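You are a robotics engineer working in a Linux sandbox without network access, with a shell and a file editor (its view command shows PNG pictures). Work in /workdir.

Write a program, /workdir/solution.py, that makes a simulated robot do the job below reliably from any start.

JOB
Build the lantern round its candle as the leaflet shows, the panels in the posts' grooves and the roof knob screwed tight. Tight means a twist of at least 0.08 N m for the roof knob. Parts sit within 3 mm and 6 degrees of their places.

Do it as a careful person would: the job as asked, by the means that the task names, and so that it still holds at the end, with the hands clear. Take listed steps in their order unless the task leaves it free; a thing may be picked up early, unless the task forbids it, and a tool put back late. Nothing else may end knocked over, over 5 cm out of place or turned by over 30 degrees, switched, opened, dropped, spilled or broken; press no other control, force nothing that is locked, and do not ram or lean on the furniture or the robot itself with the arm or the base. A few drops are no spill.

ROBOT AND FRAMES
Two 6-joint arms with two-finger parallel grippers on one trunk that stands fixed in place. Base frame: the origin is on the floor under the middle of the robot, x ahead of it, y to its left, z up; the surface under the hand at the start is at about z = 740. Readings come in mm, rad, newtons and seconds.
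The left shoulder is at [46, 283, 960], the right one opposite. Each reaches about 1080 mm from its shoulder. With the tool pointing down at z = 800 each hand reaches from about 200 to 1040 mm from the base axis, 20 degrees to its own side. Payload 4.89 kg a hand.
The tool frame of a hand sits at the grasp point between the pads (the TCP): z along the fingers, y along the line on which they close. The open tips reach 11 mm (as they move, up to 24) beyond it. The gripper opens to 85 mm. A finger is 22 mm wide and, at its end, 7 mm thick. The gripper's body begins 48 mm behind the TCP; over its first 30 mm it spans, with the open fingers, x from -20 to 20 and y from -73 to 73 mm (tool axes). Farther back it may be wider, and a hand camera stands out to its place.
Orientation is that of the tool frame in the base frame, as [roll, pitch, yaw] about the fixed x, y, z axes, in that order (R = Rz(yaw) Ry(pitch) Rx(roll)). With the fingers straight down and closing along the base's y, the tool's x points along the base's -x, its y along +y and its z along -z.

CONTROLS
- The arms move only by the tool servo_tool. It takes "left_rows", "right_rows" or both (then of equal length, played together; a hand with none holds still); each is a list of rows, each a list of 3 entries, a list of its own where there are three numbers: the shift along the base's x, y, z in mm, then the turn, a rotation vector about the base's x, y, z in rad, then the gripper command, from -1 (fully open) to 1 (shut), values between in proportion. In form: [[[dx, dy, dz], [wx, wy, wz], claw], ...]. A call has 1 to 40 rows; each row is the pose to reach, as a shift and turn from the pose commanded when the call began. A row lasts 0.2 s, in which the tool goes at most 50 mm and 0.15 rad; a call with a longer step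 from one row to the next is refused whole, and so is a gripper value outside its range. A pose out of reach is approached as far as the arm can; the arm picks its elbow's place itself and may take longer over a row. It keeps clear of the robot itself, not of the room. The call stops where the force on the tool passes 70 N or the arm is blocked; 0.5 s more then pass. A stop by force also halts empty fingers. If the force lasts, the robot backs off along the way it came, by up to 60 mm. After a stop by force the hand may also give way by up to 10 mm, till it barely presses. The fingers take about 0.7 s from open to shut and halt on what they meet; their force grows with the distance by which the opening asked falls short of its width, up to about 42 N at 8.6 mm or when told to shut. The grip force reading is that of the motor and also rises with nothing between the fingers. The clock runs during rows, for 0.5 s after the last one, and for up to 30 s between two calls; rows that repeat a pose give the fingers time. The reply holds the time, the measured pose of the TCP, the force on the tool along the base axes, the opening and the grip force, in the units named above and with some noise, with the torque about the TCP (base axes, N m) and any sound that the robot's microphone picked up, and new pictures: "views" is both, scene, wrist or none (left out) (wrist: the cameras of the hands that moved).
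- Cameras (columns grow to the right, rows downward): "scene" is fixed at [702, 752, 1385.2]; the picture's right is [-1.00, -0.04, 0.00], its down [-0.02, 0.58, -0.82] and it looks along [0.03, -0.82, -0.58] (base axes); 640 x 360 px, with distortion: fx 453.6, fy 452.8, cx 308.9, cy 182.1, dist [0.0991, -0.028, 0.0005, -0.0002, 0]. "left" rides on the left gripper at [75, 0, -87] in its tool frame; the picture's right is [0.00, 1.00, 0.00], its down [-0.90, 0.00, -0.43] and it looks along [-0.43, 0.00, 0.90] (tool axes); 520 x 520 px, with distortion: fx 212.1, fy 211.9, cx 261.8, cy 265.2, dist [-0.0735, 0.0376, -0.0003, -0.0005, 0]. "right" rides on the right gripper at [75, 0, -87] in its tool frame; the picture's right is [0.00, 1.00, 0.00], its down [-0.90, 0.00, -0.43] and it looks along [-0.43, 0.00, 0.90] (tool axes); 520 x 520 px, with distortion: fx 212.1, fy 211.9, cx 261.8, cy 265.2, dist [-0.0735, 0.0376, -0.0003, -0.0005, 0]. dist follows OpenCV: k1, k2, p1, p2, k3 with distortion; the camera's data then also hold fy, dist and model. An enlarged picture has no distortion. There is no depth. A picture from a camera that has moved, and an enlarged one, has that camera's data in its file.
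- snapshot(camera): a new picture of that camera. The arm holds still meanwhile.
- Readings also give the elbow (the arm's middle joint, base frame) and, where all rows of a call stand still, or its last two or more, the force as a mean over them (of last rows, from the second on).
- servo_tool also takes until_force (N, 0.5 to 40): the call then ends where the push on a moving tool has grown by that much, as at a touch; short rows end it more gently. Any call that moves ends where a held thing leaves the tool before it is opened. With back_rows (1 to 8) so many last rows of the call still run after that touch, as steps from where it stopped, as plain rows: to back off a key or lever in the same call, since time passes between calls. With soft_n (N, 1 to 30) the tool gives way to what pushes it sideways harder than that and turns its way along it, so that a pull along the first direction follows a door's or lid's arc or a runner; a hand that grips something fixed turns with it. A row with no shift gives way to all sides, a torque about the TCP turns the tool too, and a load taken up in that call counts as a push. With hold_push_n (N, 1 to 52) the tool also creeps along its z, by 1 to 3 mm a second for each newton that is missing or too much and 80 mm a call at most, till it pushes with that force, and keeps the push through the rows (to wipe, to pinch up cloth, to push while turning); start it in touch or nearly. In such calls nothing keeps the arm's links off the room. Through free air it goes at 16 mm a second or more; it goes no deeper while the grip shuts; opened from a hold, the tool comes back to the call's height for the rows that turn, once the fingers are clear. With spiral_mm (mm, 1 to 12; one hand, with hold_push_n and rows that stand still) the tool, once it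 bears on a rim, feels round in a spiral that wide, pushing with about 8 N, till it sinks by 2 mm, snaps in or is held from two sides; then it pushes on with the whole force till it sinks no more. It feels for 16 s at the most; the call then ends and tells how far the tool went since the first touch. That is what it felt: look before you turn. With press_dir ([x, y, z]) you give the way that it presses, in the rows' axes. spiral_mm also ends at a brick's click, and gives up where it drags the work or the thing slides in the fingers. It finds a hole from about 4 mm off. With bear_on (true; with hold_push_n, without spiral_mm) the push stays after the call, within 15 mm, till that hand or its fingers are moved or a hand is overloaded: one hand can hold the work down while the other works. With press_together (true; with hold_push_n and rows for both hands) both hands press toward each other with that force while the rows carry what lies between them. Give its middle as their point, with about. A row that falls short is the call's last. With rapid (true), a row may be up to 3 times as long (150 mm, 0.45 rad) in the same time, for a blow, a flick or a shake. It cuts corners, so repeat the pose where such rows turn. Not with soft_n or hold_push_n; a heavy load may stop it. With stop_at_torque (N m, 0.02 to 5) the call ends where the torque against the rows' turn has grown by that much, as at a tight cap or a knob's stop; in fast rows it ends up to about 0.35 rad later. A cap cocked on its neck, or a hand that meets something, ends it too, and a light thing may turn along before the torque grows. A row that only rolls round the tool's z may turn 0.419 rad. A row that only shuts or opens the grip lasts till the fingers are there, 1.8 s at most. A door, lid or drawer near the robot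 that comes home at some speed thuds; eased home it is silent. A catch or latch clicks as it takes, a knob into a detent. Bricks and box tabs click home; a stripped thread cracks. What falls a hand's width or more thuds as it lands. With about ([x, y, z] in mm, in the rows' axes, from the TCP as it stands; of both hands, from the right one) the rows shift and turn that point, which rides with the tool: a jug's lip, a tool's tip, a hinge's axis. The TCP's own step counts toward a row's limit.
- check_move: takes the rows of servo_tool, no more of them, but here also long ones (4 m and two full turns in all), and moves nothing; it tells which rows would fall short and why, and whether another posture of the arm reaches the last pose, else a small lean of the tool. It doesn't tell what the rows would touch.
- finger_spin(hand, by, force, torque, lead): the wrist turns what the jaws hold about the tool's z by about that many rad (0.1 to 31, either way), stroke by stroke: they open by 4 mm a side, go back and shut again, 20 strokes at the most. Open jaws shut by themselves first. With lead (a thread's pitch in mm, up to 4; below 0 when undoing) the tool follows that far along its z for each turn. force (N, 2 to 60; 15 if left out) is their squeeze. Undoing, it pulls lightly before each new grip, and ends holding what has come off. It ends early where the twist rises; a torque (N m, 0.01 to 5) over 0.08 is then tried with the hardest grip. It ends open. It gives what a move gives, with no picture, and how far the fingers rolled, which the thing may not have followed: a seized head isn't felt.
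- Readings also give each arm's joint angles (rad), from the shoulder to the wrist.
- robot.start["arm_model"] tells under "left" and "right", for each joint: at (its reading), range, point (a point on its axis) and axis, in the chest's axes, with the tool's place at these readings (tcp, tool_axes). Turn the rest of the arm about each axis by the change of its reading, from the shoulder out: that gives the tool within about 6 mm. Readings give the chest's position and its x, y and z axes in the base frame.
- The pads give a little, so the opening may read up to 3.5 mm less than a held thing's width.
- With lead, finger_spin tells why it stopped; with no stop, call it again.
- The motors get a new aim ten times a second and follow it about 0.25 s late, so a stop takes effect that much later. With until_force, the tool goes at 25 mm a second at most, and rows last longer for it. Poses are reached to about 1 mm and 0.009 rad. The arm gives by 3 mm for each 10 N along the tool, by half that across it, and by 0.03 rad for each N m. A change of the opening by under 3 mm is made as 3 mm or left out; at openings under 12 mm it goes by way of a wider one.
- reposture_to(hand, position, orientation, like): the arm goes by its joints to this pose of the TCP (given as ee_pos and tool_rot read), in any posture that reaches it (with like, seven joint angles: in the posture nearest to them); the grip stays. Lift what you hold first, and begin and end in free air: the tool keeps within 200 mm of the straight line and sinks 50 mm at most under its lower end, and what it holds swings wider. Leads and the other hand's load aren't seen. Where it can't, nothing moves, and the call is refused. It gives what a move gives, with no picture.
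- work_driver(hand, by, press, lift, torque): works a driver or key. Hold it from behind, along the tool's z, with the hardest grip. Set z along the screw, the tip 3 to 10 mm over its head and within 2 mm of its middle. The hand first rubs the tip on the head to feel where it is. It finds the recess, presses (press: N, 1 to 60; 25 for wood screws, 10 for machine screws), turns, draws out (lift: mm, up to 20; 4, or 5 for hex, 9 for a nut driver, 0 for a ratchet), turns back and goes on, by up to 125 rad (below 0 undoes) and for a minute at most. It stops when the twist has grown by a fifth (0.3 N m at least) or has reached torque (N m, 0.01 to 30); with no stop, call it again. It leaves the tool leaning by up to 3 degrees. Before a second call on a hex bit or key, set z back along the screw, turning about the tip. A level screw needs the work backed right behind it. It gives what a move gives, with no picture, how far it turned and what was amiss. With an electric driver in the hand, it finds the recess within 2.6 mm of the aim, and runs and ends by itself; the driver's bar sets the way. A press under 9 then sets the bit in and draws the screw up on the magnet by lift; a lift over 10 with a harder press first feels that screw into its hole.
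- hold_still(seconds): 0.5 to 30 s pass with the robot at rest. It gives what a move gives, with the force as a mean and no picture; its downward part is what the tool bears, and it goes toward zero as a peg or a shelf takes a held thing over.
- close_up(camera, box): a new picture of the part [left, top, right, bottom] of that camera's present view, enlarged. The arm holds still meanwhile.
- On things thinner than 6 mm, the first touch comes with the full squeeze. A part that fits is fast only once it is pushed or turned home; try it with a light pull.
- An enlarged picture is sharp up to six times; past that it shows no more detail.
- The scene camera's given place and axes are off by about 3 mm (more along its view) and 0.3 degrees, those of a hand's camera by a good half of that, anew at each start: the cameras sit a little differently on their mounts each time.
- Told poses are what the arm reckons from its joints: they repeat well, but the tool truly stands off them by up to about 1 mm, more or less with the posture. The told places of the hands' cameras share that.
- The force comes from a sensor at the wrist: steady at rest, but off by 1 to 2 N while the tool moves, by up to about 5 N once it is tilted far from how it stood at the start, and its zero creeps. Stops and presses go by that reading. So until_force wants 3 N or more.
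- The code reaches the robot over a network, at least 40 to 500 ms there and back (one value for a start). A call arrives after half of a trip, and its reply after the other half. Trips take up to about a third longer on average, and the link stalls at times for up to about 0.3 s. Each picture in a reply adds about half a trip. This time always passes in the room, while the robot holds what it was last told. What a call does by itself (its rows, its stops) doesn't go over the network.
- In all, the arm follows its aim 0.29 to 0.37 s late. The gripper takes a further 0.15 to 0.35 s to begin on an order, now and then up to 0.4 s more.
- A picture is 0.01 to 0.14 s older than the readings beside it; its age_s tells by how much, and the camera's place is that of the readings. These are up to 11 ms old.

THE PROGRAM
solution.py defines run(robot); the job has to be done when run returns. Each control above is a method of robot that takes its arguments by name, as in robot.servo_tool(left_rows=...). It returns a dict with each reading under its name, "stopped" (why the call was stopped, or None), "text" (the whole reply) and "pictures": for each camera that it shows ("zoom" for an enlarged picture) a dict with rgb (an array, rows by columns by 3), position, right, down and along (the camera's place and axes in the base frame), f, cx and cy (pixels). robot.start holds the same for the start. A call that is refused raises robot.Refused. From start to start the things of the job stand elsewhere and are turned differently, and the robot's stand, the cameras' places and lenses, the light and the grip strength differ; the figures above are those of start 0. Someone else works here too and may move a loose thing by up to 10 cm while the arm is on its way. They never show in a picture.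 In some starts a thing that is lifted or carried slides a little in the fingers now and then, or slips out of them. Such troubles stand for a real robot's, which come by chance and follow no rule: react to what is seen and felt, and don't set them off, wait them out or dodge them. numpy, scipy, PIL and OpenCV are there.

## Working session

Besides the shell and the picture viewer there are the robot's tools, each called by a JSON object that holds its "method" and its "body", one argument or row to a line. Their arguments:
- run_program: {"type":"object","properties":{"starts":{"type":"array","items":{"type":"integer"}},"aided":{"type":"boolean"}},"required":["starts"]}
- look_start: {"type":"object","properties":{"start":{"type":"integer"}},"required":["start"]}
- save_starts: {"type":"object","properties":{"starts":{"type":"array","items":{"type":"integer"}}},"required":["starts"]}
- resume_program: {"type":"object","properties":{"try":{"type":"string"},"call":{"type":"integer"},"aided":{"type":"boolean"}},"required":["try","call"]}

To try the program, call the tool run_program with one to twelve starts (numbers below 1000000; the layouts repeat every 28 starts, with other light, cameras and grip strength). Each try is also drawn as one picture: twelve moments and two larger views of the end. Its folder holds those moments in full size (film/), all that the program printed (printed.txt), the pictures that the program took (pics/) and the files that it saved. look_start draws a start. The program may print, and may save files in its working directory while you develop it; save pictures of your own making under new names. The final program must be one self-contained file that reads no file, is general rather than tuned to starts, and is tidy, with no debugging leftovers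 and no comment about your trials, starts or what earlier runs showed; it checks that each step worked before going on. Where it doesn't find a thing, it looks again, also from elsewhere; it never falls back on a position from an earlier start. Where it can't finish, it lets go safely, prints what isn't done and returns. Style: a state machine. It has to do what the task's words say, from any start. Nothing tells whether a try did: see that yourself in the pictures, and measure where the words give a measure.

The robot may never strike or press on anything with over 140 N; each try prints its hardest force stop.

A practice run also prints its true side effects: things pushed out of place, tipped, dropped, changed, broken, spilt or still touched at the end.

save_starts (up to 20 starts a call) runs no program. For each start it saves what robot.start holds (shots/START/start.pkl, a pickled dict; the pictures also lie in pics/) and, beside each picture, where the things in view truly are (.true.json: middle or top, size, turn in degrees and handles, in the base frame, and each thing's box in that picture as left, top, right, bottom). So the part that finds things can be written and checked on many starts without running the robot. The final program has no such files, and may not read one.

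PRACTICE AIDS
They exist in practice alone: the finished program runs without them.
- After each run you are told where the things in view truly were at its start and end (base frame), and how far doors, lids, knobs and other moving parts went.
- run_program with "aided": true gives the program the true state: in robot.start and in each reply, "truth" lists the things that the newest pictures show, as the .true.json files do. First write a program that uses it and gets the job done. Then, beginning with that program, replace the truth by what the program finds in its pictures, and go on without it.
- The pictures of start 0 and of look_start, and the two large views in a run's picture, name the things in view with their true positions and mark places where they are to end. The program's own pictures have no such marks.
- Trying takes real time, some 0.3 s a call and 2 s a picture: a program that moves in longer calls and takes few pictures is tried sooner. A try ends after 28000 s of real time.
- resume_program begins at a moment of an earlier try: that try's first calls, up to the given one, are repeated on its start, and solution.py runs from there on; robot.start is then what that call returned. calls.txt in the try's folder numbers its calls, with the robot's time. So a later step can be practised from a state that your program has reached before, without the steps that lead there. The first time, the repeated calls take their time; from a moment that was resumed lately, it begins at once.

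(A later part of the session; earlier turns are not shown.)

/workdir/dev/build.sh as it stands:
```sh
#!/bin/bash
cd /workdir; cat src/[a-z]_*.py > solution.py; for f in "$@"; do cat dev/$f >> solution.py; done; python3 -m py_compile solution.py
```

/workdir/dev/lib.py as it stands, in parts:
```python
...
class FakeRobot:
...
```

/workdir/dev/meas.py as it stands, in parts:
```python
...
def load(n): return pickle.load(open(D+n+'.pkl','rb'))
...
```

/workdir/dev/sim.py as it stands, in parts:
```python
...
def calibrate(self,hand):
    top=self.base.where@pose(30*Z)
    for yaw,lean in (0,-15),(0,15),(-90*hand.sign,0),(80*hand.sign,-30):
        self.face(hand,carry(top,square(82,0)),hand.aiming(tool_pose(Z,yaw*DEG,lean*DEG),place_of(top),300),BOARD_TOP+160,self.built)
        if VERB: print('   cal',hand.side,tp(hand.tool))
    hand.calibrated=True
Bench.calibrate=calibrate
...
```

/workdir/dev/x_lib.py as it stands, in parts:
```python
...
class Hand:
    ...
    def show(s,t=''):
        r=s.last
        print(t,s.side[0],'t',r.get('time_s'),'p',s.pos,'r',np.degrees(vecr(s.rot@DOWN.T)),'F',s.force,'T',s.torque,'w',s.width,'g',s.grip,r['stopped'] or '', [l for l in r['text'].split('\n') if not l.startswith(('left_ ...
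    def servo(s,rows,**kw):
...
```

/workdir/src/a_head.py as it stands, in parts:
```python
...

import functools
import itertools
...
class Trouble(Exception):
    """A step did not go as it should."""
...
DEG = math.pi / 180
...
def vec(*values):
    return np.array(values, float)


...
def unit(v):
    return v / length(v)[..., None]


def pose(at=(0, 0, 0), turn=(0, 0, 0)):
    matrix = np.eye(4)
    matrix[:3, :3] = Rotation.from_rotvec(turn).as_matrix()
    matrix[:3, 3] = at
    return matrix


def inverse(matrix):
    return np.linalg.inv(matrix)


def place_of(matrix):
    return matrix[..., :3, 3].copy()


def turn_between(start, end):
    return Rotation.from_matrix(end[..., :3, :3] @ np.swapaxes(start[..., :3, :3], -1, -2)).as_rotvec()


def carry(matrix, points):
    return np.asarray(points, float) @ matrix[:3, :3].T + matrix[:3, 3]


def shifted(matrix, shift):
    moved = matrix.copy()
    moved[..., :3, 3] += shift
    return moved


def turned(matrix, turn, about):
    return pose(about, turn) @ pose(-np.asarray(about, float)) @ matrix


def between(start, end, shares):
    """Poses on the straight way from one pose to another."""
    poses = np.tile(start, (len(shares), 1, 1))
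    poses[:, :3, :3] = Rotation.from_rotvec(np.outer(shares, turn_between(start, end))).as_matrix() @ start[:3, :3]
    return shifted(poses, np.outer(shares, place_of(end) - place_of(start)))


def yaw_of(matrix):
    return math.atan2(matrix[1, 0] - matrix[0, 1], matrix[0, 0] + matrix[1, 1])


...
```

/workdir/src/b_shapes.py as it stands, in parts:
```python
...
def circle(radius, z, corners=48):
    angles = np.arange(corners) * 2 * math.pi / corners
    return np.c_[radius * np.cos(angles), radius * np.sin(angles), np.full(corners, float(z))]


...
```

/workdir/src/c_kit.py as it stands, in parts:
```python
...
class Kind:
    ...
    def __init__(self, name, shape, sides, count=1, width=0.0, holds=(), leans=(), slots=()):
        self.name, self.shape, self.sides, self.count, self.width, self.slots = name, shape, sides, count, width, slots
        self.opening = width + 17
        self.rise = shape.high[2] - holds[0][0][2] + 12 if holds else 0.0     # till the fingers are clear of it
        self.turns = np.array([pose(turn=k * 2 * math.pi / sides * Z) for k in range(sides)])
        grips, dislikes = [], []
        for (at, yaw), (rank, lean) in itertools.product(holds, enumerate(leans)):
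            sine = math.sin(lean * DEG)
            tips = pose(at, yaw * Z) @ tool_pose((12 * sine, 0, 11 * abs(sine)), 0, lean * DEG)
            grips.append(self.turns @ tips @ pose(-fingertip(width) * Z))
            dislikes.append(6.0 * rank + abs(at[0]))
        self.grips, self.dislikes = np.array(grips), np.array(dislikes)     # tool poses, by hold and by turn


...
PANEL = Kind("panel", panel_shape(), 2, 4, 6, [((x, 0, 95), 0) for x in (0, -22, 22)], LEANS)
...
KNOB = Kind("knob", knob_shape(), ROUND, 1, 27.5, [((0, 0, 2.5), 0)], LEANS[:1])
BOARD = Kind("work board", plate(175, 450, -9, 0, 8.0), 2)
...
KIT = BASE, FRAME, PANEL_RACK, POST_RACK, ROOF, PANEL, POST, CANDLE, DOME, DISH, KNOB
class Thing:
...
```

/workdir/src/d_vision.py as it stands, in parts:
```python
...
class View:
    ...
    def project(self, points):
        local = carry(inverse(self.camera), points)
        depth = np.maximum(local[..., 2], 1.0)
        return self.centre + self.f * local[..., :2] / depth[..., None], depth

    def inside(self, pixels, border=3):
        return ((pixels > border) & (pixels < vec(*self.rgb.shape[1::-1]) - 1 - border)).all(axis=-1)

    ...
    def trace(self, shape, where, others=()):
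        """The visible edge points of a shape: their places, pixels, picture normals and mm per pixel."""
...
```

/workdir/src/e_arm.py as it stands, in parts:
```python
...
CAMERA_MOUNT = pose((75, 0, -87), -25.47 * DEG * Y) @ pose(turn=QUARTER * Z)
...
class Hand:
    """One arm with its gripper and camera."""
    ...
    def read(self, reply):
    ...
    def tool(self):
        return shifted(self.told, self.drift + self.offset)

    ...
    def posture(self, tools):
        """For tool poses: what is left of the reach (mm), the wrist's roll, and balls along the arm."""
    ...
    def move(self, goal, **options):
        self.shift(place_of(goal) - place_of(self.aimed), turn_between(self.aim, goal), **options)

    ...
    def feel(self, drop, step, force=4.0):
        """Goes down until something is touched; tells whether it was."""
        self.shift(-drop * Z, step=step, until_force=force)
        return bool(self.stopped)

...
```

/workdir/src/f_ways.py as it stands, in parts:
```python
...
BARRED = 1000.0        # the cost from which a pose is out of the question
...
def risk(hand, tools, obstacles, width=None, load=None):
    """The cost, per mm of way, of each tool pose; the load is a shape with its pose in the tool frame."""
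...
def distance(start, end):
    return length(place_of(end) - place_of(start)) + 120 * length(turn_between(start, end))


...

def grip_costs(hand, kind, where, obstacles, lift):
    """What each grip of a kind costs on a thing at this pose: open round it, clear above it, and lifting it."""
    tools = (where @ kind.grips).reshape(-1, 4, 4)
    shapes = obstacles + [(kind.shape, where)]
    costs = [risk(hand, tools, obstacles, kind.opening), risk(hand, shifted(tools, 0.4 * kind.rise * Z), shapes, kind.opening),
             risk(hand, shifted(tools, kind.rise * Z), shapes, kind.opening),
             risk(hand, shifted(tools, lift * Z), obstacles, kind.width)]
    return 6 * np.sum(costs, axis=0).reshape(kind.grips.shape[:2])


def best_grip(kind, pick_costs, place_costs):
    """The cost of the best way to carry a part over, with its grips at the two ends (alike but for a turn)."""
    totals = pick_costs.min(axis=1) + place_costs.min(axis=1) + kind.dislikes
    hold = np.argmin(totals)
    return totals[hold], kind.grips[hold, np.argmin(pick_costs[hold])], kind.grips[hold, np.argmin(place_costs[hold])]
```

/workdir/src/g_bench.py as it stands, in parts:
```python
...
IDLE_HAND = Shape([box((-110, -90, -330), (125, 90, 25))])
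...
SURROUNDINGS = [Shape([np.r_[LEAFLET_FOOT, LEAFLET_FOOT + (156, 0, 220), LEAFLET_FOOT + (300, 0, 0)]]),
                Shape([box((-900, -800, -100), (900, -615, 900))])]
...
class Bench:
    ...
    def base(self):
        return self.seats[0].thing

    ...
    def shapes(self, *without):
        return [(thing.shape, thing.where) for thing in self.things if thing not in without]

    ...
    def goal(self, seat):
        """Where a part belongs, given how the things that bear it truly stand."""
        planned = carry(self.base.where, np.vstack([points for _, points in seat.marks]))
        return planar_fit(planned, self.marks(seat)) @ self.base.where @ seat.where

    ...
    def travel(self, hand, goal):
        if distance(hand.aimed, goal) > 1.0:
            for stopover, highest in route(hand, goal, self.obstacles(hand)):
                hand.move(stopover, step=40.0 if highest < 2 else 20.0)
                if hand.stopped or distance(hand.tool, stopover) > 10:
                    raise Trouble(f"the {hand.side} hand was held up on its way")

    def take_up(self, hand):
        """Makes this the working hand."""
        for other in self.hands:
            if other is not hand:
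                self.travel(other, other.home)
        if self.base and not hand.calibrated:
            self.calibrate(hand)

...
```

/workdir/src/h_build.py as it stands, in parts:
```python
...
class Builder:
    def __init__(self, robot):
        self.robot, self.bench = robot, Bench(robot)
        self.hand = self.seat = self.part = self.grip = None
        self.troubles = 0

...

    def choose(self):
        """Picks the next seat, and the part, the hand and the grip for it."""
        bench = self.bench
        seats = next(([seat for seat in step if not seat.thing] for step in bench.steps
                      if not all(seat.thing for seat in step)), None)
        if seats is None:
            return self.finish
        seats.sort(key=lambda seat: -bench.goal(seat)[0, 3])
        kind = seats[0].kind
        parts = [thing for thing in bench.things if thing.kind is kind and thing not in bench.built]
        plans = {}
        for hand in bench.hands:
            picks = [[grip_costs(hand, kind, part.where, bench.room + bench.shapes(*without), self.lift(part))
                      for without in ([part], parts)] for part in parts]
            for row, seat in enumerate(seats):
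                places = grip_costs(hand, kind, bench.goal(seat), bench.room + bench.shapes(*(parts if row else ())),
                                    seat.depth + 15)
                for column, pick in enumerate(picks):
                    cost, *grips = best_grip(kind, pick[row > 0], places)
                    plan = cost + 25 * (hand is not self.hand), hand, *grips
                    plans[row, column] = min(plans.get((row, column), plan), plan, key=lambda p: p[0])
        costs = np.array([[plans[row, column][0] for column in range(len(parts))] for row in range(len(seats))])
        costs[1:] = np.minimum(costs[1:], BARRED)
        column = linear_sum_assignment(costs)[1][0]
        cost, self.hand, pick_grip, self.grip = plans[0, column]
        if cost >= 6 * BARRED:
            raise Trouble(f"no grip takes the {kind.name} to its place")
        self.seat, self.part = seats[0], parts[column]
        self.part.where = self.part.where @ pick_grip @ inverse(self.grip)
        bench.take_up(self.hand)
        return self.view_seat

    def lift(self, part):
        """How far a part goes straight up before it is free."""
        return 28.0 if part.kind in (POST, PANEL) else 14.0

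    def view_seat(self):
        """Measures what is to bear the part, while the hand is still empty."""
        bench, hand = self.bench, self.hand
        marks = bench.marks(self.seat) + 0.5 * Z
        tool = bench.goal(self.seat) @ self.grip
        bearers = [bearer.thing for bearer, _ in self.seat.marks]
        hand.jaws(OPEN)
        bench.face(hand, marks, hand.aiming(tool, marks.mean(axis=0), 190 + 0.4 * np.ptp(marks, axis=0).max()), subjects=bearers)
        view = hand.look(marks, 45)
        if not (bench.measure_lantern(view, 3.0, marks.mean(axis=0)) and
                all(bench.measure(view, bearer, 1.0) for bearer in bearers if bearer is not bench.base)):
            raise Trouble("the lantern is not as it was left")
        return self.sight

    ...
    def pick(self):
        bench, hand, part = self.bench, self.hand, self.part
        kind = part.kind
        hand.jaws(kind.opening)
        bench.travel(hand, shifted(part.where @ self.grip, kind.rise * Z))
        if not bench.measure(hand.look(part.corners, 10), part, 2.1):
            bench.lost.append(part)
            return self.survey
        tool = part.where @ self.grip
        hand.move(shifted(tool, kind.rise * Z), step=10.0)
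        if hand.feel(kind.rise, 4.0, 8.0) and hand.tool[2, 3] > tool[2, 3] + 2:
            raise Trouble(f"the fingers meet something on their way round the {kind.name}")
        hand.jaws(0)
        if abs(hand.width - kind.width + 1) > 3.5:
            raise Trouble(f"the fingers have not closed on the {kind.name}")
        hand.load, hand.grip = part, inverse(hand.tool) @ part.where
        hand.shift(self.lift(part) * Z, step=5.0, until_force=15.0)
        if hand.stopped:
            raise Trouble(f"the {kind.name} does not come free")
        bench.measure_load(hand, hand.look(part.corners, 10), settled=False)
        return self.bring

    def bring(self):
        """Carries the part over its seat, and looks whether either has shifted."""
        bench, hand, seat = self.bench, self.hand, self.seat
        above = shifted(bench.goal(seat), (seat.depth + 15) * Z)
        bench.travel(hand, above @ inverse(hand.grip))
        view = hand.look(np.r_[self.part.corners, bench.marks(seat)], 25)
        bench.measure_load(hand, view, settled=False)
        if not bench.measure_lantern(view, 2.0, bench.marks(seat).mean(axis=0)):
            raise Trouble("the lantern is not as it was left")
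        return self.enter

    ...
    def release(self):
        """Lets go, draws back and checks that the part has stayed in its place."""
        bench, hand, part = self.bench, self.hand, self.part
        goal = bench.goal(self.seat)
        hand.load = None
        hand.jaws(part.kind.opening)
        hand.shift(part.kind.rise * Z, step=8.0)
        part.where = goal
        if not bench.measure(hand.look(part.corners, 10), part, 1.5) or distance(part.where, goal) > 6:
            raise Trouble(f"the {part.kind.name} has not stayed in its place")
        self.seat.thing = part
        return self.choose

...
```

```bash
cd /workdir; python3 - <<'E'
p='/workdir/src/h_build.py'; s=open(p).read()
a=s.index('    def choose(self):'); b=s.index('    def view_seat(self):')
s=s[:a]+'''    def choose(self):
        """Takes the farthest open seat of the leaflet's next step, and the part, hand and grip that suit it."""
        bench = self.bench
        seats = next(filter(None, ([seat for seat in step if not seat.thing] for step in bench.steps)), None)
        if seats is None:
            return self.finish
        seats.sort(key=lambda seat: -bench.goal(seat)[0, 3])
        parts = [thing for thing in bench.things if thing.kind is seats[0].kind and thing not in bench.built]
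        plans = [min(pair) for pair in zip(*(self.plans(hand, seats, parts) for hand in bench.hands))]
        costs = np.reshape([plan.cost for plan in plans], (len(seats), -1))
        costs[1:] = np.minimum(costs[1:], BARRED)
        plan = plans[linear_sum_assignment(costs)[1][0]]
        if plan.cost >= 6 * BARRED:
            raise Trouble(f"no grip takes the {seats[0].kind.name} to its place")
        self.seat, self.hand, self.part, self.grip, self.tip = seats[0], plan.hand, plan.part, plan.place_grip, plan.tip
        self.part.where = self.part.where @ plan.pick_grip @ inverse(plan.place_grip)
        bench.take_up(self.hand)
        return self.view_seat

    def plans(self, hand, seats, parts):
        """For each seat and each part, this hand's best plan; later seats need not mind the other parts."""
        bench, kind = self.bench, seats[0].kind
        room = bench.room + [(IDLE_HAND, other.home) for other in bench.hands if other is not hand]
        tips = [0 * Y, -RACK_PLAY * Y] if kind is PANEL else [0 * Y]
        picks = functools.cache(lambda part, later: [
            grip_costs(hand, kind, tipped(part.where, tip), room + bench.shapes(*(parts if later else [part])), kind.lift)
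            + 60 * tip.any() for tip in tips])
        for seat in seats:
            later = seat is not seats[0]
            places = grip_costs(hand, kind, bench.goal(seat), room + bench.shapes(*parts * later), seat.depth + 15)
            places += kind.dislikes[:, None] + 10 * (hand is not self.hand)
            for part in parts:
                yield min(best_plan(hand, part, tip, costs, places) for tip, costs in zip(tips, picks(part, later)))

'''+s[b:]
s=s.replace('''        bench.travel(hand, shifted(part.where @ self.grip, kind.rise * Z))''','''        bench.travel(hand, shifted(tipped(part.where, self.tip) @ self.grip, kind.rise * Z))''')
s=s.replace('''        tool = part.where @ self.grip
        hand.move''','''        tool = tipped(part.where, self.tip) @ self.grip
        hand.move''')
s=s.replace("inverse(hand.tool) @ part.where\n","inverse(hand.tool) @ tipped(part.where, self.tip)\n")
s=s.replace("self.lift(part)","kind.lift")
s=s.replace("self.hand = self.seat = self.part = self.grip = None","self.hand = self.seat = self.part = self.grip = self.tip = None")
s=s.replace("TIGHT =","RACK_PLAY = 2.2 * DEG  # how far a panel may be tipped in its rack, to bring it within reach\nTIGHT =")
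open(p,'w').write(s)
p='/workdir/src/f_ways.py'; s=open(p).read()
a=s.index('def best_grip')
s=s[:a]+'''@dataclasses.dataclass(order=True)
class Plan:
    """How a part is carried over. Its two grips are alike but for a turn that leaves the part the same."""

    cost: float
    hand: Hand = dataclasses.field(compare=False)
    part: Thing = dataclasses.field(compare=False)
    tip: np.ndarray = dataclasses.field(compare=False)
    pick_grip: np.ndarray = dataclasses.field(compare=False)
    place_grip: np.ndarray = dataclasses.field(compare=False)


def best_plan(hand, part, tip, pick_costs, place_costs):
    totals = pick_costs.min(axis=1) + place_costs.min(axis=1)
    hold = np.argmin(totals)
    grips = part.kind.grips[hold]
    return Plan(totals[hold], hand, part, tip, grips[np.argmin(pick_costs[hold])], grips[np.argmin(place_costs[hold])])
'''
open(p,'w').write(s)
p='/workdir/src/a_head.py'; s=open(p).read()
s=s.replace("import functools","import dataclasses\nimport functools")
s=s.replace('''def between(''','''def tipped(matrix, turn):
    return turned(matrix, turn, place_of(matrix))


def between(''')
open(p,'w').write(s)
p='/workdir/src/c_kit.py'; s=open(p).read()
s=s.replace('''        self.turns = np.array''','''        self.lift = 28.0 if count > 1 else 14.0                               # till it is clear of its rack or the board
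        self.turns = np.array''')
open(p,'w').write(s)
E
cd dev; python3 sim.py 0 3 5 7 22 13 > /tmp/a.txt 2>&1 & python3 sim.py 15 19 25 1 2 4 > /tmp/b.txt 2>&1; wait; cat /tmp/a.txt /tmp/b.txt; V=1 python3 sim.py 3
```

```text
0 7s calls 265 pics 104 dish:r5/151 cand:r0/140 post:r1/37 post:l0/45 post:l0/25 post:l0/35 pane:l1/63 pane:l1/29 pane:l1/73 pane:l0/89 top :l8/109 roof:r0/127 dome:r7/102 knob:r10/69
3 TROUBLE in choose dome no grip takes the knob to its place
3 6s calls 250 pics 97 dish:r5/42 cand:r0/80 post:l1/28 post:l1/38 post:l0/23 post:l0/86 pane:l1/49 pane:l1/72 pane:l1/45 pane:l10/2 top :l8/91 roof:r0/62 dome:r7/56
5 7s calls 264 pics 104 dish:r5/31 cand:r0/100 post:l1/38 post:l0/84 post:l0/43 post:l0/67 pane:l0/50 pane:l0/65 pane:l0/119 pane:l0/101 top :l8/156 roof:l0/76 dome:r7/71 knob:r10/23
7 7s calls 268 pics 104 dish:r5/75 cand:r0/102 post:r1/34 post:r0/20 post:r1/35 post:l0/22 pane:r0/28 pane:r1/29 pane:l0/56 pane:l0/35 top :l8/52 roof:r0/166 dome:r7/160 knob:r10/106
22 8s calls 265 pics 104 dish:r5/115 cand:r0/124 post:l1/29 post:l0/52 post:l0/99 post:l0/84 pane:l1/40 pane:l1/76 pane:l0/97 pane:l0/117 top :l8/134 roof:l0/41 dome:r7/97 knob:r10/48
13 6s calls 266 pics 104 dish:l5/150 cand:r0/100 post:l1/38 post:l0/83 post:l0/43 post:l0/66 pane:l0/50 pane:l0/65 pane:l0/119 pane:l0/143 top :l8/156 roof:l0/76 dome:r7/71 knob:r10/23
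15 TROUBLE in choose dome no grip takes the knob to its place
15 6s calls 250 pics 97 dish:r5/96 cand:r0/92 post:l1/28 post:l1/38 post:l0/23 post:l0/86 pane:l1/49 pane:l1/72 pane:l1/45 pane:l10/2 top :l8/91 roof:r0/62 dome:r7/56
19 7s calls 264 pics 104 dish:r5/30 cand:r0/101 post:l1/38 post:l0/84 post:l0/43 post:l0/67 pane:l0/50 pane:l0/65 pane:l0/119 pane:l0/143 top :l8/157 roof:l0/76 dome:r7/72 knob:r10/24
25 6s calls 268 pics 104 dish:r5/17 cand:r0/201 post:r1/34 post:r0/20 post:r1/35 post:l0/22 pane:r0/28 pane:r1/29 pane:l0/56 pane:l0/35 top :l8/52 roof:r0/166 dome:r7/160 knob:r10/106
1 7s calls 264 pics 104 dish:r6/80 cand:r0/98 post:r1/37 post:l0/45 post:l0/25 post:l0/35 pane:l1/63 pane:l1/29 pane:l1/73 pane:l0/89 top :l8/109 roof:r0/127 dome:r7/120 knob:r10/69
2 6s calls 265 pics 104 dish:r5/90 cand:r0/110 post:r1/37 post:l0/45 post:l0/25 post:l0/35 pane:l1/62 pane:l1/29 pane:l1/73 pane:l0/89 top :l8/109 roof:r0/127 dome:r7/94 knob:r10/69
4 6s calls 263 pics 104 dish:r5/116 cand:r0/118 post:r1/37 post:l0/45 post:l0/25 post:l0/35 pane:l1/63 pane:l1/29 pane:l1/73 pane:l0/89 top :l8/109 roof:r0/127 dome:r7/121 knob:r10/69
   cal right [808 -15 977] yaw -0 lean -3
   cal right [748 -15 962] yaw -0 lean 15
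   cal right [825 -42 976] yaw 90 lean 0
   cal right [838 -89 963] yaw -80 lean -30
   cal left [824 -15 968] yaw 0 lean 10
   cal left [748 -15 962] yaw 0 lean 15
   cal left [825  12 976] yaw -90 lean 0
   cal left [838  59 963] yaw 80 lean -30
    survey [ 850 -250 1085] yaw -0 lean 0
dish right [ 929 -164  777] yaw -40 lean 10 -> [824 -15 802] yaw -0 lean 10 [2.93 5.39] [42.23 96.39]
    view_seat [808 -15 893] yaw -0 lean 10
    sight [ 910 -148  893] yaw -40 lean 10
candle right [ 928 -255  815] yaw -0 lean 10 -> [823 -15 843] yaw 0 lean 10 [0.   0.01] [79.97 92.02]
    view_seat [810 -15 900] yaw 0 lean 10
    sight [ 904 -255  954] yaw 0 lean 10
post left [895 147 893] yaw -0 lean 38 -> [883 -66 901] yaw -90 lean 38 [0.85 0.08] [167.87  28.36]
    view_seat [883 -16 914] yaw -90 lean 38
    sight [819 147 994] yaw -0 lean 38
post left [964 147 893] yaw -0 lean 20 -> [883  47 901] yaw -90 lean 20 [0.69 0.09] [45.93 37.65]
    view_seat [883  71 877] yaw -90 lean 20
    sight [ 920  147 1015] yaw 0 lean 20
post left [966 213 893] yaw -0 lean 10 -> [765 -73 901] yaw -0 lean 10 [0.   0.01] [22.53 82.39]
    view_seat [757 -73 881] yaw -0 lean 10
    sight [942 213 981] yaw -0 lean 10
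post left [900 213 893] yaw -0 lean 10 -> [765  43 901] yaw -0 lean 10 [0.   0.01] [ 86.03 145.15]
    view_seat [757  43 881] yaw -0 lean 10
    sight [ 876  213 1021] yaw 0 lean 10
panel left [820 342 874] yaw 90 lean 38 -> [883  -7 900] yaw -90 lean 38 [0.77 0.58] [125.67  48.87]
    view_seat [ 883   69 1003] yaw -90 lean 38
    sight [820 267 969] yaw 90 lean 38
panel left [870 346 875] yaw 90 lean 20 -> [821 -73 901] yaw -0 lean 20 [0.51 0.01] [88.9  72.03]
    view_seat [ 776  -73 1024] yaw -0 lean 20
    sight [870 302 990] yaw 90 lean 20
panel left [920 348 874] yaw 90 lean 10 -> [823  43 900] yaw -0 lean 10 [0.5 0. ] [45.02 95.13]
    view_seat [ 798   43 1031] yaw -0 lean 10
    sight [920 324 956] yaw 90 lean 10
panel left [970 352 874] yaw -90 lean 10 -> [767 -13 900] yaw -90 lean 10 [9.61 0.08] [ 2.02 99.38]
    view_seat [ 767   12 1031] yaw -90 lean 10
    sight [910 376 996] yaw -90 lean 10
top frame left [766 238 776] yaw -0 lean 10 -> [823  46 922] yaw -0 lean 10 [8.12 0.19] [239.   90.8]
    view_seat [ 796  -15 1035] yaw -0 lean 10
    sight [742 177 895] yaw -0 lean 10
roof right [ 773 -205  818] yaw -0 lean 10 -> [823 -15 974] yaw -0 lean 10 [0.   0.01] [218.62  61.95]
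    view_seat [ 802  -15 1037] yaw -0 lean 10
    sight [ 749 -205  963] yaw -0 lean 10
dome right [ 905 -351  773] yaw -9 lean 10 -> [824 -15 991] yaw -0 lean 10 [6.89 1.23] [119.46  56.07]
    view_seat [ 819  -15 1085] yaw 0 lean 10
    sight [ 881 -347  891] yaw -9 lean 10
3 TROUBLE in choose dome no grip takes the knob to its place
3 6s calls 250 pics 97 dish:r5/42 cand:r0/80 post:l1/28 post:l1/38 post:l0/23 post:l0/86 pane:l1/49 pane:l1/72 pane:l1/45 pane:l10/2 top :l8/91 roof:r0/62 dome:r7/56
```

```bash
cd /workdir/dev; python3 - <<'E'
from lib import *
r=FakeRobot(3); print(r.start['arm_model']['right'])
for side in('left','right'):
  h=Hand(r,side)
  for lean in(0,1,2,3,5):
    print(side,lean,[round(float(h.posture((pose((825,-15,749+238+u),-lean*DEG*Y)@KNOB.grips[0,0])[None])[0][0]),1) for u in(-6,0,7,12,19,36)])
E
grep -h "out of reach" ../runs/*/printed.txt | cut -c1-200 | head -20
```

```text
{'at': [0.196, 0.08116, 0.0, 1.83347, 1.91218, 1.57027, 0.1974], 'range': [[-2.96706, 2.96706], [-1.65806, 1.95477], [0.0, 0.0], [0.03491, 2.86234], [-1.15192, 4.76475], [-2.96706, 2.96706], [-3.05433, 3.05433]], 'point': [[60.0, -420.0, 0.0], [33.1, -284.6, 0.0], [33.1, -284.6, 0.0], [92.4, -406.4, 423.6], [454.4, -334.6, 291.5], [429.7, -210.0, 291.5], [527.5, -190.5, 191.2]], 'axis': [[0.0, 0.0, 1.0], [-0.1947, 0.9809, 0.0], [0.0, 0.0, 0.0], [-0.1947, 0.9809, 0.0], [0.1947, -0.9809, 0.0], [-0.9809, -0.1947, 0.0025], [-0.0025, 0.0001, -1.0]], 'slides': [False, False, False, False, False, False, False], 'tcp': [527.2, -190.5, 49.2], 'tool_axes': [[-1.0, 0.0014, 0.0025], [0.0014, 1.0, 0.0001], [-0.0025, 0.0001, -1.0]]}
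left 0 [-5.1, -7.3, -9.8, -11.6, -14.3, -20.8]
left 1 [-0.7, -2.8, -5.4, -7.2, -9.8, -16.4]
left 2 [3.7, 1.6, -0.9, -2.8, -5.4, -12.0]
left 3 [8.1, 6.0, 3.5, 1.6, -1.0, -7.6]
left 5 [16.9, 14.8, 12.3, 10.5, 7.9, 1.3]
right 0 [8.5, 6.4, 3.8, 1.9, -0.8, -7.4]
right 1 [13.0, 10.9, 8.3, 6.4, 3.7, -2.9]
right 2 [17.5, 15.4, 12.8, 10.9, 8.2, 1.6]
right 3 [22.0, 19.8, 17.3, 15.4, 12.7, 6.1]
right 5 [31.0, 28.8, 26.3, 24.4, 21.7, 15.1]
0 -15 [770.44  35.   970.61] r t 69.0 p [763.7  34.7 966. ] r [-0.16 12.32 -0.35] F [ 0.7 -0.1  0.2] T [-0.01  0.09  0.01] w 85.2 g 0.0  ['right hand out of reach, approached as far as the arm can: ro
      >> 168.5 ['left hand out of reach, approached as far as the arm can: row 4 (row 4: joint 3 at its end (1 is at the shoulder); short by 29.0 mm and 0.0 rad)']
      >> 25.0 ['right hand out of reach, approached as far as the arm can: row 8 (row 8: the arm would meet the other arm; short by 14.0 mm and 0.105 rad)']
      >> 66.0 ['left hand out of reach, approached as far as the arm can: row 6 (row 6: the arm would meet the other arm; short by 15.0 mm and 0.087 rad)']
      >> 100.2 ['left hand out of reach, approached as far as the arm can: row 5 (row 5: the arm would meet the other arm; short by 9.0 mm and 0.052 rad)']
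      >> 141.9 ['left hand out of reach, approached as far as the arm can: row 5 (row 5: the arm would meet the other arm; short by 12.0 mm and 0.07 rad)']
```

```bash
cd /workdir; python3 - <<'E'
p='/workdir/src/f_ways.py'; s=open(p).read()
a=s.index('def grip_costs'); b=s.index('@dataclasses')
s=s[:a]+'''def raised(hand, tools, height):
    """Tool poses moved up; at the end of the reach, also tipped just enough to stay within it."""
    poses = shifted(tools, height * Z).reshape(-1, 4, 4)
    axes = np.cross(unit((place_of(poses) - hand.shoulder) * (1, 1, 0)), Z)
    for _ in range(int(height // 8)):
        short = hand.posture(poses)[0] < 5
        poses[:, :3, :3] = Rotation.from_rotvec(axes * DEG * short[:, None]).as_matrix() @ poses[:, :3, :3]
    return poses.reshape(tools.shape)


def grip_costs(hand, kind, where, obstacles, lift):
    """What each grip costs on a thing at this pose: open round it, open above it, and lifting it."""
    tools = (where @ kind.grips).reshape(-1, 4, 4)
    costs = risk(hand, tools, obstacles, kind.opening) + risk(hand, raised(hand, tools, lift), obstacles, kind.width)
    for share in 0.4, 1.0:
        costs += risk(hand, raised(hand, tools, share * kind.rise), obstacles + [(kind.shape, where)], kind.opening)
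    return 6 * costs.reshape(kind.grips.shape[:2])


'''+s[b:]
open(p,'w').write(s)
p='/workdir/src/h_build.py'; s=open(p).read()
s=s.replace("+ 60 * tip.any()","+ 30 * tip.any()")
s=s.replace("shifted(tipped(part.where, self.tip) @ self.grip, kind.rise * Z)","raised(hand, tipped(part.where, self.tip) @ self.grip, kind.rise)")
s=s.replace('''        hand.move(shifted(tool, kind.rise * Z), step=10.0)
        if hand.feel(kind.rise, 4.0, 8.0) and hand.tool[2, 3] > tool[2, 3] + 2:''','''        hand.move(raised(hand, tool, kind.rise), step=10.0)
        hand.move(tool, step=4.0, until_force=8.0)
        if distance(hand.tool, tool) > 4:''')
s=s.replace("hand.shift(kind.lift * Z, step=5.0, until_force=15.0)","hand.move(raised(hand, hand.aimed, kind.lift), step=5.0, until_force=15.0)")
s=s.replace('''        above = shifted(bench.goal(seat), (seat.depth + 15) * Z)
        bench.travel(hand, above @ inverse(hand.grip))''','''        bench.travel(hand, raised(hand, bench.goal(seat) @ inverse(hand.grip), seat.depth + 15))''')
s=s.replace("hand.shift(part.kind.rise * Z, step=8.0)","hand.move(raised(hand, hand.aimed, part.kind.rise), step=8.0)")
open(p,'w').write(s)
E
cd dev; python3 sim.py 0 3 5 7 22 13 > /tmp/a.txt 2>&1 & python3 sim.py 15 19 25 1 2 4 > /tmp/b.txt 2>&1; wait; cat /tmp/a.txt /tmp/b.txt
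cat > dbg.py <<'E'


# ---- development hooks ----
import pickle, time, traceback, sys
np.set_printoptions(precision=2,suppress=True,linewidth=200)
NPIC=[0]; NCALL=[0]; NOW=[0.0]; T0=time.time()
def fmt(T): return f'{place_of(T)} y{yaw_of(T)/DEG:.1f} t{(T[:2,2]/DEG).round(1)}'
def tp(T):
    y=T[:3,1]; yaw=math.atan2(-y[0],y[1]); R=pose(turn=-yaw*Z)@T
    return f'{place_of(T).round(1)} yaw {yaw/DEG:.0f} lean {math.atan2(R[0,2],-R[2,2])/DEG:.0f}'
def keep(v,name,width=85): pickle.dump((v.rgb.astype('u1'),v.camera,v.f,v.centre,v.tool,width),open(name+'.pkl','wb'))
class Counting:
    def __init__(s,robot): s.r=robot; s.start=robot.start; s.Refused=robot.Refused
    def __getattr__(s,name):
        def call(**k):
            NCALL[0]+=1; reply=getattr(s.r,name)(**k); NOW[0]=reply.get('time_s',NOW[0]); return reply
        return call
_read=Hand.read
def read(self,reply):
    _read(self,reply); self.force=vec(*reply[self.side+'_wrist_force']); self.torque=vec(*reply[self.side+'_ft_torque']); self.squeeze=reply[self.side+'_finger_force']
    extra=[l for l in reply['text'].split('\n') if l and not l.startswith(('left_','right_','time_s','chest','left joints','right joints','stops so')) and 'changed by as much as was asked' not in l]
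    if extra: print('      >>',NOW[0],extra)
Hand.read=read
LAST=[None]
def flush(bench):
    if LAST[0] is None: return
    v,n,width=LAST[0]; LAST[0]=None
    im=cv2.resize(v.rgb.astype('u1'),None,fx=1.5,fy=1.5,interpolation=cv2.INTER_CUBIC)
    for k,t in enumerate(bench.things):
        if not v.inside(v.project(carry(t.where,t.shape.skin))[0]).any(): continue
        for u,w in v.trace(t.shape,t.where,bench.shapes(t))[1]: cv2.circle(im,(int((1.5*u+.25)*16),int((1.5*w+.25)*16)),11,[(0,255,0),(0,255,255),(255,255,0),(255,0,255)][k%4],-1,cv2.LINE_AA,4)
    cv2.imwrite(f'v{n:03d}.jpg',im[...,::-1],[1,88])
    pickle.dump((v.rgb.astype('u1'),v.camera,v.f,v.centre,v.tool,width,[(t.kind.name,t.where) for t in bench.things]),open(f'v{n:03d}.pkl','wb'))
BENCH=[None]
_look=Hand.look
def look(self,*a,**k):
    flush(BENCH[0]); v=_look(self,*a,**k); NPIC[0]+=1; LAST[0]=v,NPIC[0],self.width; return v
Hand.look=look
_shift=Hand.shift
def shift(self,sh,turn=(0,0,0),step=40.0,**o):
    flush(BENCH[0]); _shift(self,sh,turn,step,**o)
    if o and self.load is not None and sh[2]<0:
        b=BUILDER[0]; g=b.bench.goal(b.seat)
        print(f'      feel {-sh[2]:.1f} {"STOP" if self.stopped else "free"} rel {fmt(inverse(g)@self.load.where)} F{self.force} T{self.torque}')
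    elif o and self.stopped: print('      stop',tp(self.tool),self.force)
Hand.shift=shift
_locate=locate
def locate(views,shape,guess,freedom,others=(),pivot=None):
    w,s=_locate(views,shape,guess,freedom,others,pivot)
    name=next((k.name for k in KIT+(BOARD,) if k.shape is shape),'lantern'); c=carry(guess,shape.middle) if pivot is None else pivot
    print(f'    v{NPIC[0]:03d} {name} {s:.2f} n{freedom.shape[1]} d{carry(w@inverse(guess),c)-c} r{(turn_between(guess,w)/DEG).round(1)} at {fmt(w)}')
    return w,s
_cal=Bench.calibrate
def cal(self,hand):
    _cal(self,hand); d=inverse(CAMERA_MOUNT)@hand.mount; print('  calibrated',hand.side,place_of(d),turn_between(np.eye(4),d)/DEG,hand.offset,fmt(self.base.where))
Bench.calibrate=cal
BUILDER=[None]
def snapshot(b):
    B=b.bench; ix=lambda t: B.things.index(t) if t in B.things else None
    return dict(things=[(t.kind.name,t.where) for t in B.things],lost=[ix(t) for t in B.lost],board=B.board,seats=[ix(s.thing) for s in B.seats],
        hands=[dict({k:v for k,v in vars(h).items() if k not in('robot','load','lens')},load=ix(h.load),lens=dict(h.lens,rgb=np.zeros((520,0)))) for h in B.hands],
        hand=b.hand and B.hands.index(b.hand),seat=b.seat and B.seats.index(b.seat),part=ix(b.part),
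        rest={k:v for k,v in vars(b).items() if k not in('robot','bench','hand','seat','part') and not callable(v)},npic=NPIC[0],ncall=NCALL[0])
def restore(robot,d):
    hs=[]
    def init(self,robot,side):
        vars(self).update(d['hands'][side=='right']); self.robot=robot
    Hand.__init__=init
    b=Builder(robot); B=b.bench; kinds={k.name:k for k in KIT+(BOARD,)}
    B.things=[Thing(kinds[n],w) for n,w in d['things']]; th=lambda i: None if i is None else B.things[i]
    B.lost=[th(i) for i in d['lost']]; B.board=d['board']; B.room+=[(s,B.board) for s in SURROUNDINGS]
    for s,i in zip(B.seats,d['seats']): s.thing=th(i)
    for h in B.hands: h.load=th(h.load)
    b.hand=None if d['hand'] is None else B.hands[d['hand']]; b.seat=None if d['seat'] is None else B.seats[d['seat']]; b.part=th(d['part']); vars(b).update(d['rest'])
    NPIC[0]=d['npic']; NCALL[0]=d['ncall']
    return b
STATES=[n for n in ('begin','survey','choose','view_seat','sight','pick','bring','enter','lower','tighten','release','inspect','recover','finish','give_up','set_down') if hasattr(Builder,n)]
SNAPS={}; STOP_AT=None; RESUME=None
def traced(name,f):
    def state(self):
        flush(self.bench); SNAPS[NCALL[0]]=dict(snapshot(self),state=name) if NCALL[0] not in SNAPS else SNAPS[NCALL[0]]
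        if STOP_AT and STOP_AT(self,name): return None
        head=f'[{NCALL[0]} t{NOW[0]:.0f} r{time.time()-T0:.0f}] {name}'
        if name=='view_seat': print('='*20,self.part.kind.name,self.hand.side,tp(self.part.where@self.grip),'->',tp(self.bench.goal(self.seat)@self.grip))
        print(head); return f(self)
    state.__name__=name
    return state
for n in STATES: setattr(Builder,n,traced(n,getattr(Builder,n)))
def run(robot):
    robot=Counting(robot)
    b=restore(robot,RESUME) if RESUME else Builder(robot)
    if RESUME: b.begin=getattr(b,RESUME['state'])
    BUILDER[0]=b; BENCH[0]=b.bench
    try: b.run()
    except Exception: traceback.print_exc(file=sys.stdout)
    flush(b.bench); pickle.dump(SNAPS,open('snaps.pkl','wb'))
    print('END',NCALL[0],'calls',NPIC[0],'pics',f't{NOW[0]:.0f} r{time.time()-T0:.0f}','built',len(b.bench.built))
E
./build.sh dbg.py
```

```text
0 7s calls 265 pics 104 dish:r5/151 cand:r0/140 post:r1/37 post:l0/45 post:l0/25 post:l0/35 pane:l1/63 pane:l1/29 pane:l1/73 pane:l0/89 top :l8/109 roof:r0/127 dome:r7/102 knob:r10/69
3 7s calls 267 pics 104 dish:r5/42 cand:r0/80 post:l1/28 post:l1/38 post:l0/23 post:l0/86 pane:l1/36 pane:l1/72 pane:l1/45 pane:l10/2 top :l8/91 roof:r0/62 dome:r7/56 knob:r10/6
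5 7s calls 264 pics 104 dish:r5/31 cand:r0/100 post:l1/38 post:l0/84 post:l0/43 post:l0/67 pane:l0/50 pane:l0/65 pane:l0/119 pane:l0/101 top :l8/156 roof:l0/76 dome:r7/71 knob:r10/23
7 6s calls 268 pics 104 dish:r5/75 cand:r0/102 post:r1/34 post:r0/20 post:r1/35 post:l0/22 pane:r0/28 pane:r1/29 pane:l0/56 pane:l0/35 top :l8/52 roof:r0/166 dome:r7/160 knob:r10/106
22 7s calls 265 pics 104 dish:r5/115 cand:r0/124 post:l1/29 post:l0/52 post:l0/99 post:l0/84 pane:l1/40 pane:l1/76 pane:l0/97 pane:l0/117 top :l8/134 roof:l0/41 dome:r7/97 knob:r10/48
13 6s calls 266 pics 104 dish:l5/150 cand:r0/100 post:l1/38 post:l0/83 post:l0/43 post:l0/66 pane:l0/50 pane:l0/65 pane:l0/119 pane:l0/101 top :l8/156 roof:l0/76 dome:r7/71 knob:r10/23
15 6s calls 266 pics 104 dish:r5/96 cand:r0/92 post:l1/28 post:l1/38 post:l0/23 post:l0/86 pane:l1/36 pane:l1/72 pane:l1/45 pane:l10/2 top :l8/91 roof:r0/62 dome:r7/56 knob:r10/6
19 7s calls 264 pics 104 dish:r5/30 cand:r0/101 post:l1/38 post:l0/84 post:l0/43 post:l0/67 pane:l0/50 pane:l0/65 pane:l0/119 pane:l0/101 top :l8/157 roof:l0/76 dome:r7/72 knob:r10/24
25 7s calls 268 pics 104 dish:r5/17 cand:r0/201 post:r1/34 post:r0/20 post:r1/35 post:l0/22 pane:r0/28 pane:r1/29 pane:l0/56 pane:l0/35 top :l8/52 roof:r0/166 dome:r7/160 knob:r10/106
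1 7s calls 264 pics 104 dish:r6/80 cand:r0/98 post:r1/37 post:l0/45 post:l0/25 post:l0/35 pane:l1/63 pane:l1/29 pane:l1/73 pane:l0/89 top :l8/109 roof:r0/127 dome:r7/120 knob:r10/69
2 6s calls 264 pics 104 dish:r5/90 cand:r0/110 post:r1/37 post:l0/45 post:l0/25 post:l0/35 pane:l1/62 pane:l1/29 pane:l1/73 pane:l0/89 top :l8/109 roof:r0/127 dome:r7/94 knob:r10/69
4 6s calls 263 pics 104 dish:r5/116 cand:r0/118 post:r1/37 post:l0/45 post:l0/25 post:l0/35 pane:l1/63 pane:l1/29 pane:l1/73 pane:l0/89 top :l8/109 roof:r0/127 dome:r7/121 knob:r10/69
```

{"method": "run_program", "body": {
  "starts": [0]
}}

```text
start 0: the program ran to its end; ended at 175 s after 93 calls; force stops 0; side effects: none; picture: runs/014_start0/film.png
truly, at the start (base frame, mm): candle dish middle [868.0, -291.0, 757.0], turned -163.0 degrees; pillar candle middle [884.0, -463.0, 787.0], turned 74.0 degrees; corner post middle [852.0, 163.0, 823.0], turned -90.0 degrees; crossed panel middle [770.0, 300.0, 810.0], turned -90.0 degrees; corner post middle [852.0, 97.0, 823.0], turned -180.0 degrees; crossed panel middle [820.0, 300.0, 810.0], turned -90.0 degrees; corner post middle [918.0, 163.0, 823.0], turned 0.0 degrees; crossed panel middle [870.0, 300.0, 810.0], turned -90.0 degrees; corner post middle [918.0, 97.0, 823.0], turned -90.0 degrees; crossed panel middle [920.0, 300.0, 810.0], turned -90.0 degrees; top frame middle [718.0, 127.0, 758.0], turned -90.0 degrees; lantern roof middle [725.0, -255.0, 792.0], turned -90.0 degrees; cupola dome middle [925.0, -370.0, 756.0], turned -168.0 degrees; roof knob middle [818.0, -466.0, 762.0], turned -101.0 degrees; lantern work board middle [785.0, -65.0, 754.0], turned -90.0 degrees; lantern base middle [775.0, -65.0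, 764.0], turned -90.0 degrees
truly, at the end (base frame, mm): candle dish middle [868.0, -291.0, 757.0], turned -163.0 degrees; pillar candle middle [884.0, -463.0, 787.0], turned 74.0 degrees; corner post middle [852.0, 163.0, 823.0], turned -90.0 degrees; crossed panel middle [770.0, 300.0, 810.0], turned -90.0 degrees; corner post middle [852.0, 97.0, 823.0], turned -180.0 degrees; crossed panel middle [820.0, 300.0, 810.0], turned -90.0 degrees; corner post middle [918.0, 163.0, 823.0], turned 0.0 degrees; crossed panel middle [870.0, 300.0, 810.0], turned -90.0 degrees; corner post middle [918.0, 97.0, 823.0], turned -90.0 degrees; crossed panel middle [920.0, 300.0, 810.0], turned -90.0 degrees; top frame middle [718.0, 127.0, 758.0], turned -90.0 degrees; lantern roof middle [725.0, -255.0, 792.0], turned -90.0 degrees; cupola dome middle [925.0, -370.0, 756.0], turned -168.0 degrees; roof knob middle [818.0, -466.0, 762.0], turned -101.0 degrees; lantern leaflet middle [1113.0, -154.0, 873.0], turned -98.0 degrees; lantern base middle [775.0, -65.0, 764.0], turned -90.0 degrees
8 -0.36 -1.73] r[0.4 2.7 0. ] at [694.32 108.63 747.28] y0.0 t[ 2.7 -0.4]
    v053 dish 0.38 n2 d[-0.68 -0.67  0.  ] r[0. 0. 0.] at [572.4  122.26 749.  ] y0.0 t[0. 0.]
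    v053 dish 0.45 n5 d[2.73 0.66 8.71] r[ 4.9 -6.8  0. ] at [576.76 124.28 757.8 ] y0.0 t[-6.8 -4.9]
    v053 dish 0.30 n2 d[ 4.47 -1.58  0.  ] r[0. 0. 0.] at [739.55 107.34 749.  ] y0.0 t[0. 0.]
    v053 dish 0.23 n5 d[ 3.57 -2.87 -1.7 ] r[ 0.4 11.1  0. ] at [737.11 106.11 747.45] y0.0 t[11.  -0.4]
    v053 dish 0.45 n2 d[-6.41 -2.05  0.  ] r[0. 0. 0.] at [560.68 172.88 749.  ] y0.0 t[0. 0.]
    v053 dish 0.48 n5 d[-2.01 -3.31  9.27] r[-7.6 18.   0. ] at [562.61 170.58 758.73] y0.0 t[17.7  7.4]
    v053 dish 0.41 n2 d[ 0.63 -0.54  0.  ] r[0. 0. 0.] at [571.71  74.39 749.  ] y0.0 t[0. 0.]
    v053 dish 0.48 n5 d[-0.48 -1.78 -2.16] r[-10.9  -1.8   0. ] at [570.85  71.64 746.99] y0.0 t[-1.8 10.9]
    v054 dish 0.23 n2 d[-0.01  5.78  0.  ] r[0. 0. 0.] at [560.66 178.65 749.  ] y0.0 t[0. 0.]
    v054 dish 0.28 n5 d[ 3.18 -1.08  6.52] r[-10.9  17.2   0. ] at [561.5  170.3  756.02] y0.0 t[16.9 10.7]
    v055 dish 0.21 n2 d[0.35 0.4  0.  ] r[0. 0. 0.] at [572.06  74.79 749.  ] y0.0 t[0. 0.]
    v055 dish 0.26 n5 d[ -6.33  -3.66 -15.17] r[-9.4  0.9  0. ] at [565.26  69.41 733.93] y0.0 t[0.9 9.4]
    v056 dish 1.00 n2 d[0.88 0.09 0.  ] r[0. 0. 0.] at [ 868.08 -292.85  749.  ] y0.0 t[0. 0.]
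    v056 dish 0.51 n2 d[-0.29  2.5   0.  ] r[0. 0. 0.] at [ 922.9  -368.44  749.  ] y0.0 t[0. 0.]
    v056 dish 0.56 n5 d[-5.22  4.65  8.03] r[-1.6 -6.3  0. ] at [ 918.85 -366.51  757.08] y0.0 t[-6.2  1.6]
    v057 dish 1.00 n2 d[0.37 0.47 0.  ] r[0. 0. 0.] at [ 868.45 -292.38  749.  ] y0.0 t[0. 0.]
    v058 dish 0.44 n2 d[-2.4 -0.3  0. ] r[0. 0. 0.] at [ 920.5  -368.74  749.  ] y0.0 t[0. 0.]
    v058 dish 0.54 n5 d[ 1.08 -2.62 -8.5 ] r[-5.  -7.9  0. ] at [ 925.08 -371.76  740.6 ] y0.0 t[-7.9  5. ]
[89 t166 r222] choose
==================== dish right [ 922.2 -370.1  768.8] yaw -40 lean -1 -> [776.4 -66.1 802.4] yaw -0 lean -10
[89 t166 r222] view_seat
    v059 lantern 0.94 n3 d[-0.08  0.16  0.  ] r[0. 0. 0.] at [774.98 -65.97 749.  ] y-0.0 t[0. 0.]
[91 t171 r225] sight
    v060 dish 0.48 n5 d[ 0.88  0.24 -1.61] r[ 2.2 -1.9 -0. ] at [ 926.22 -371.21  739.01] y-40.2 t[-9.7  2.8]
    v060 dish 0.67 n5 d[ 3.18 -1.49 -6.64] r[ 4.9  7.8 -0. ] at [ 927.18 -372.57  733.85] y-40.0 t[-0.1  0.1]
[93 t174 r227] choose
Trouble: no grip takes the dish to its place
[93 t174 r227] recover
END 93 calls 60 pics t174 r227 built 1
```

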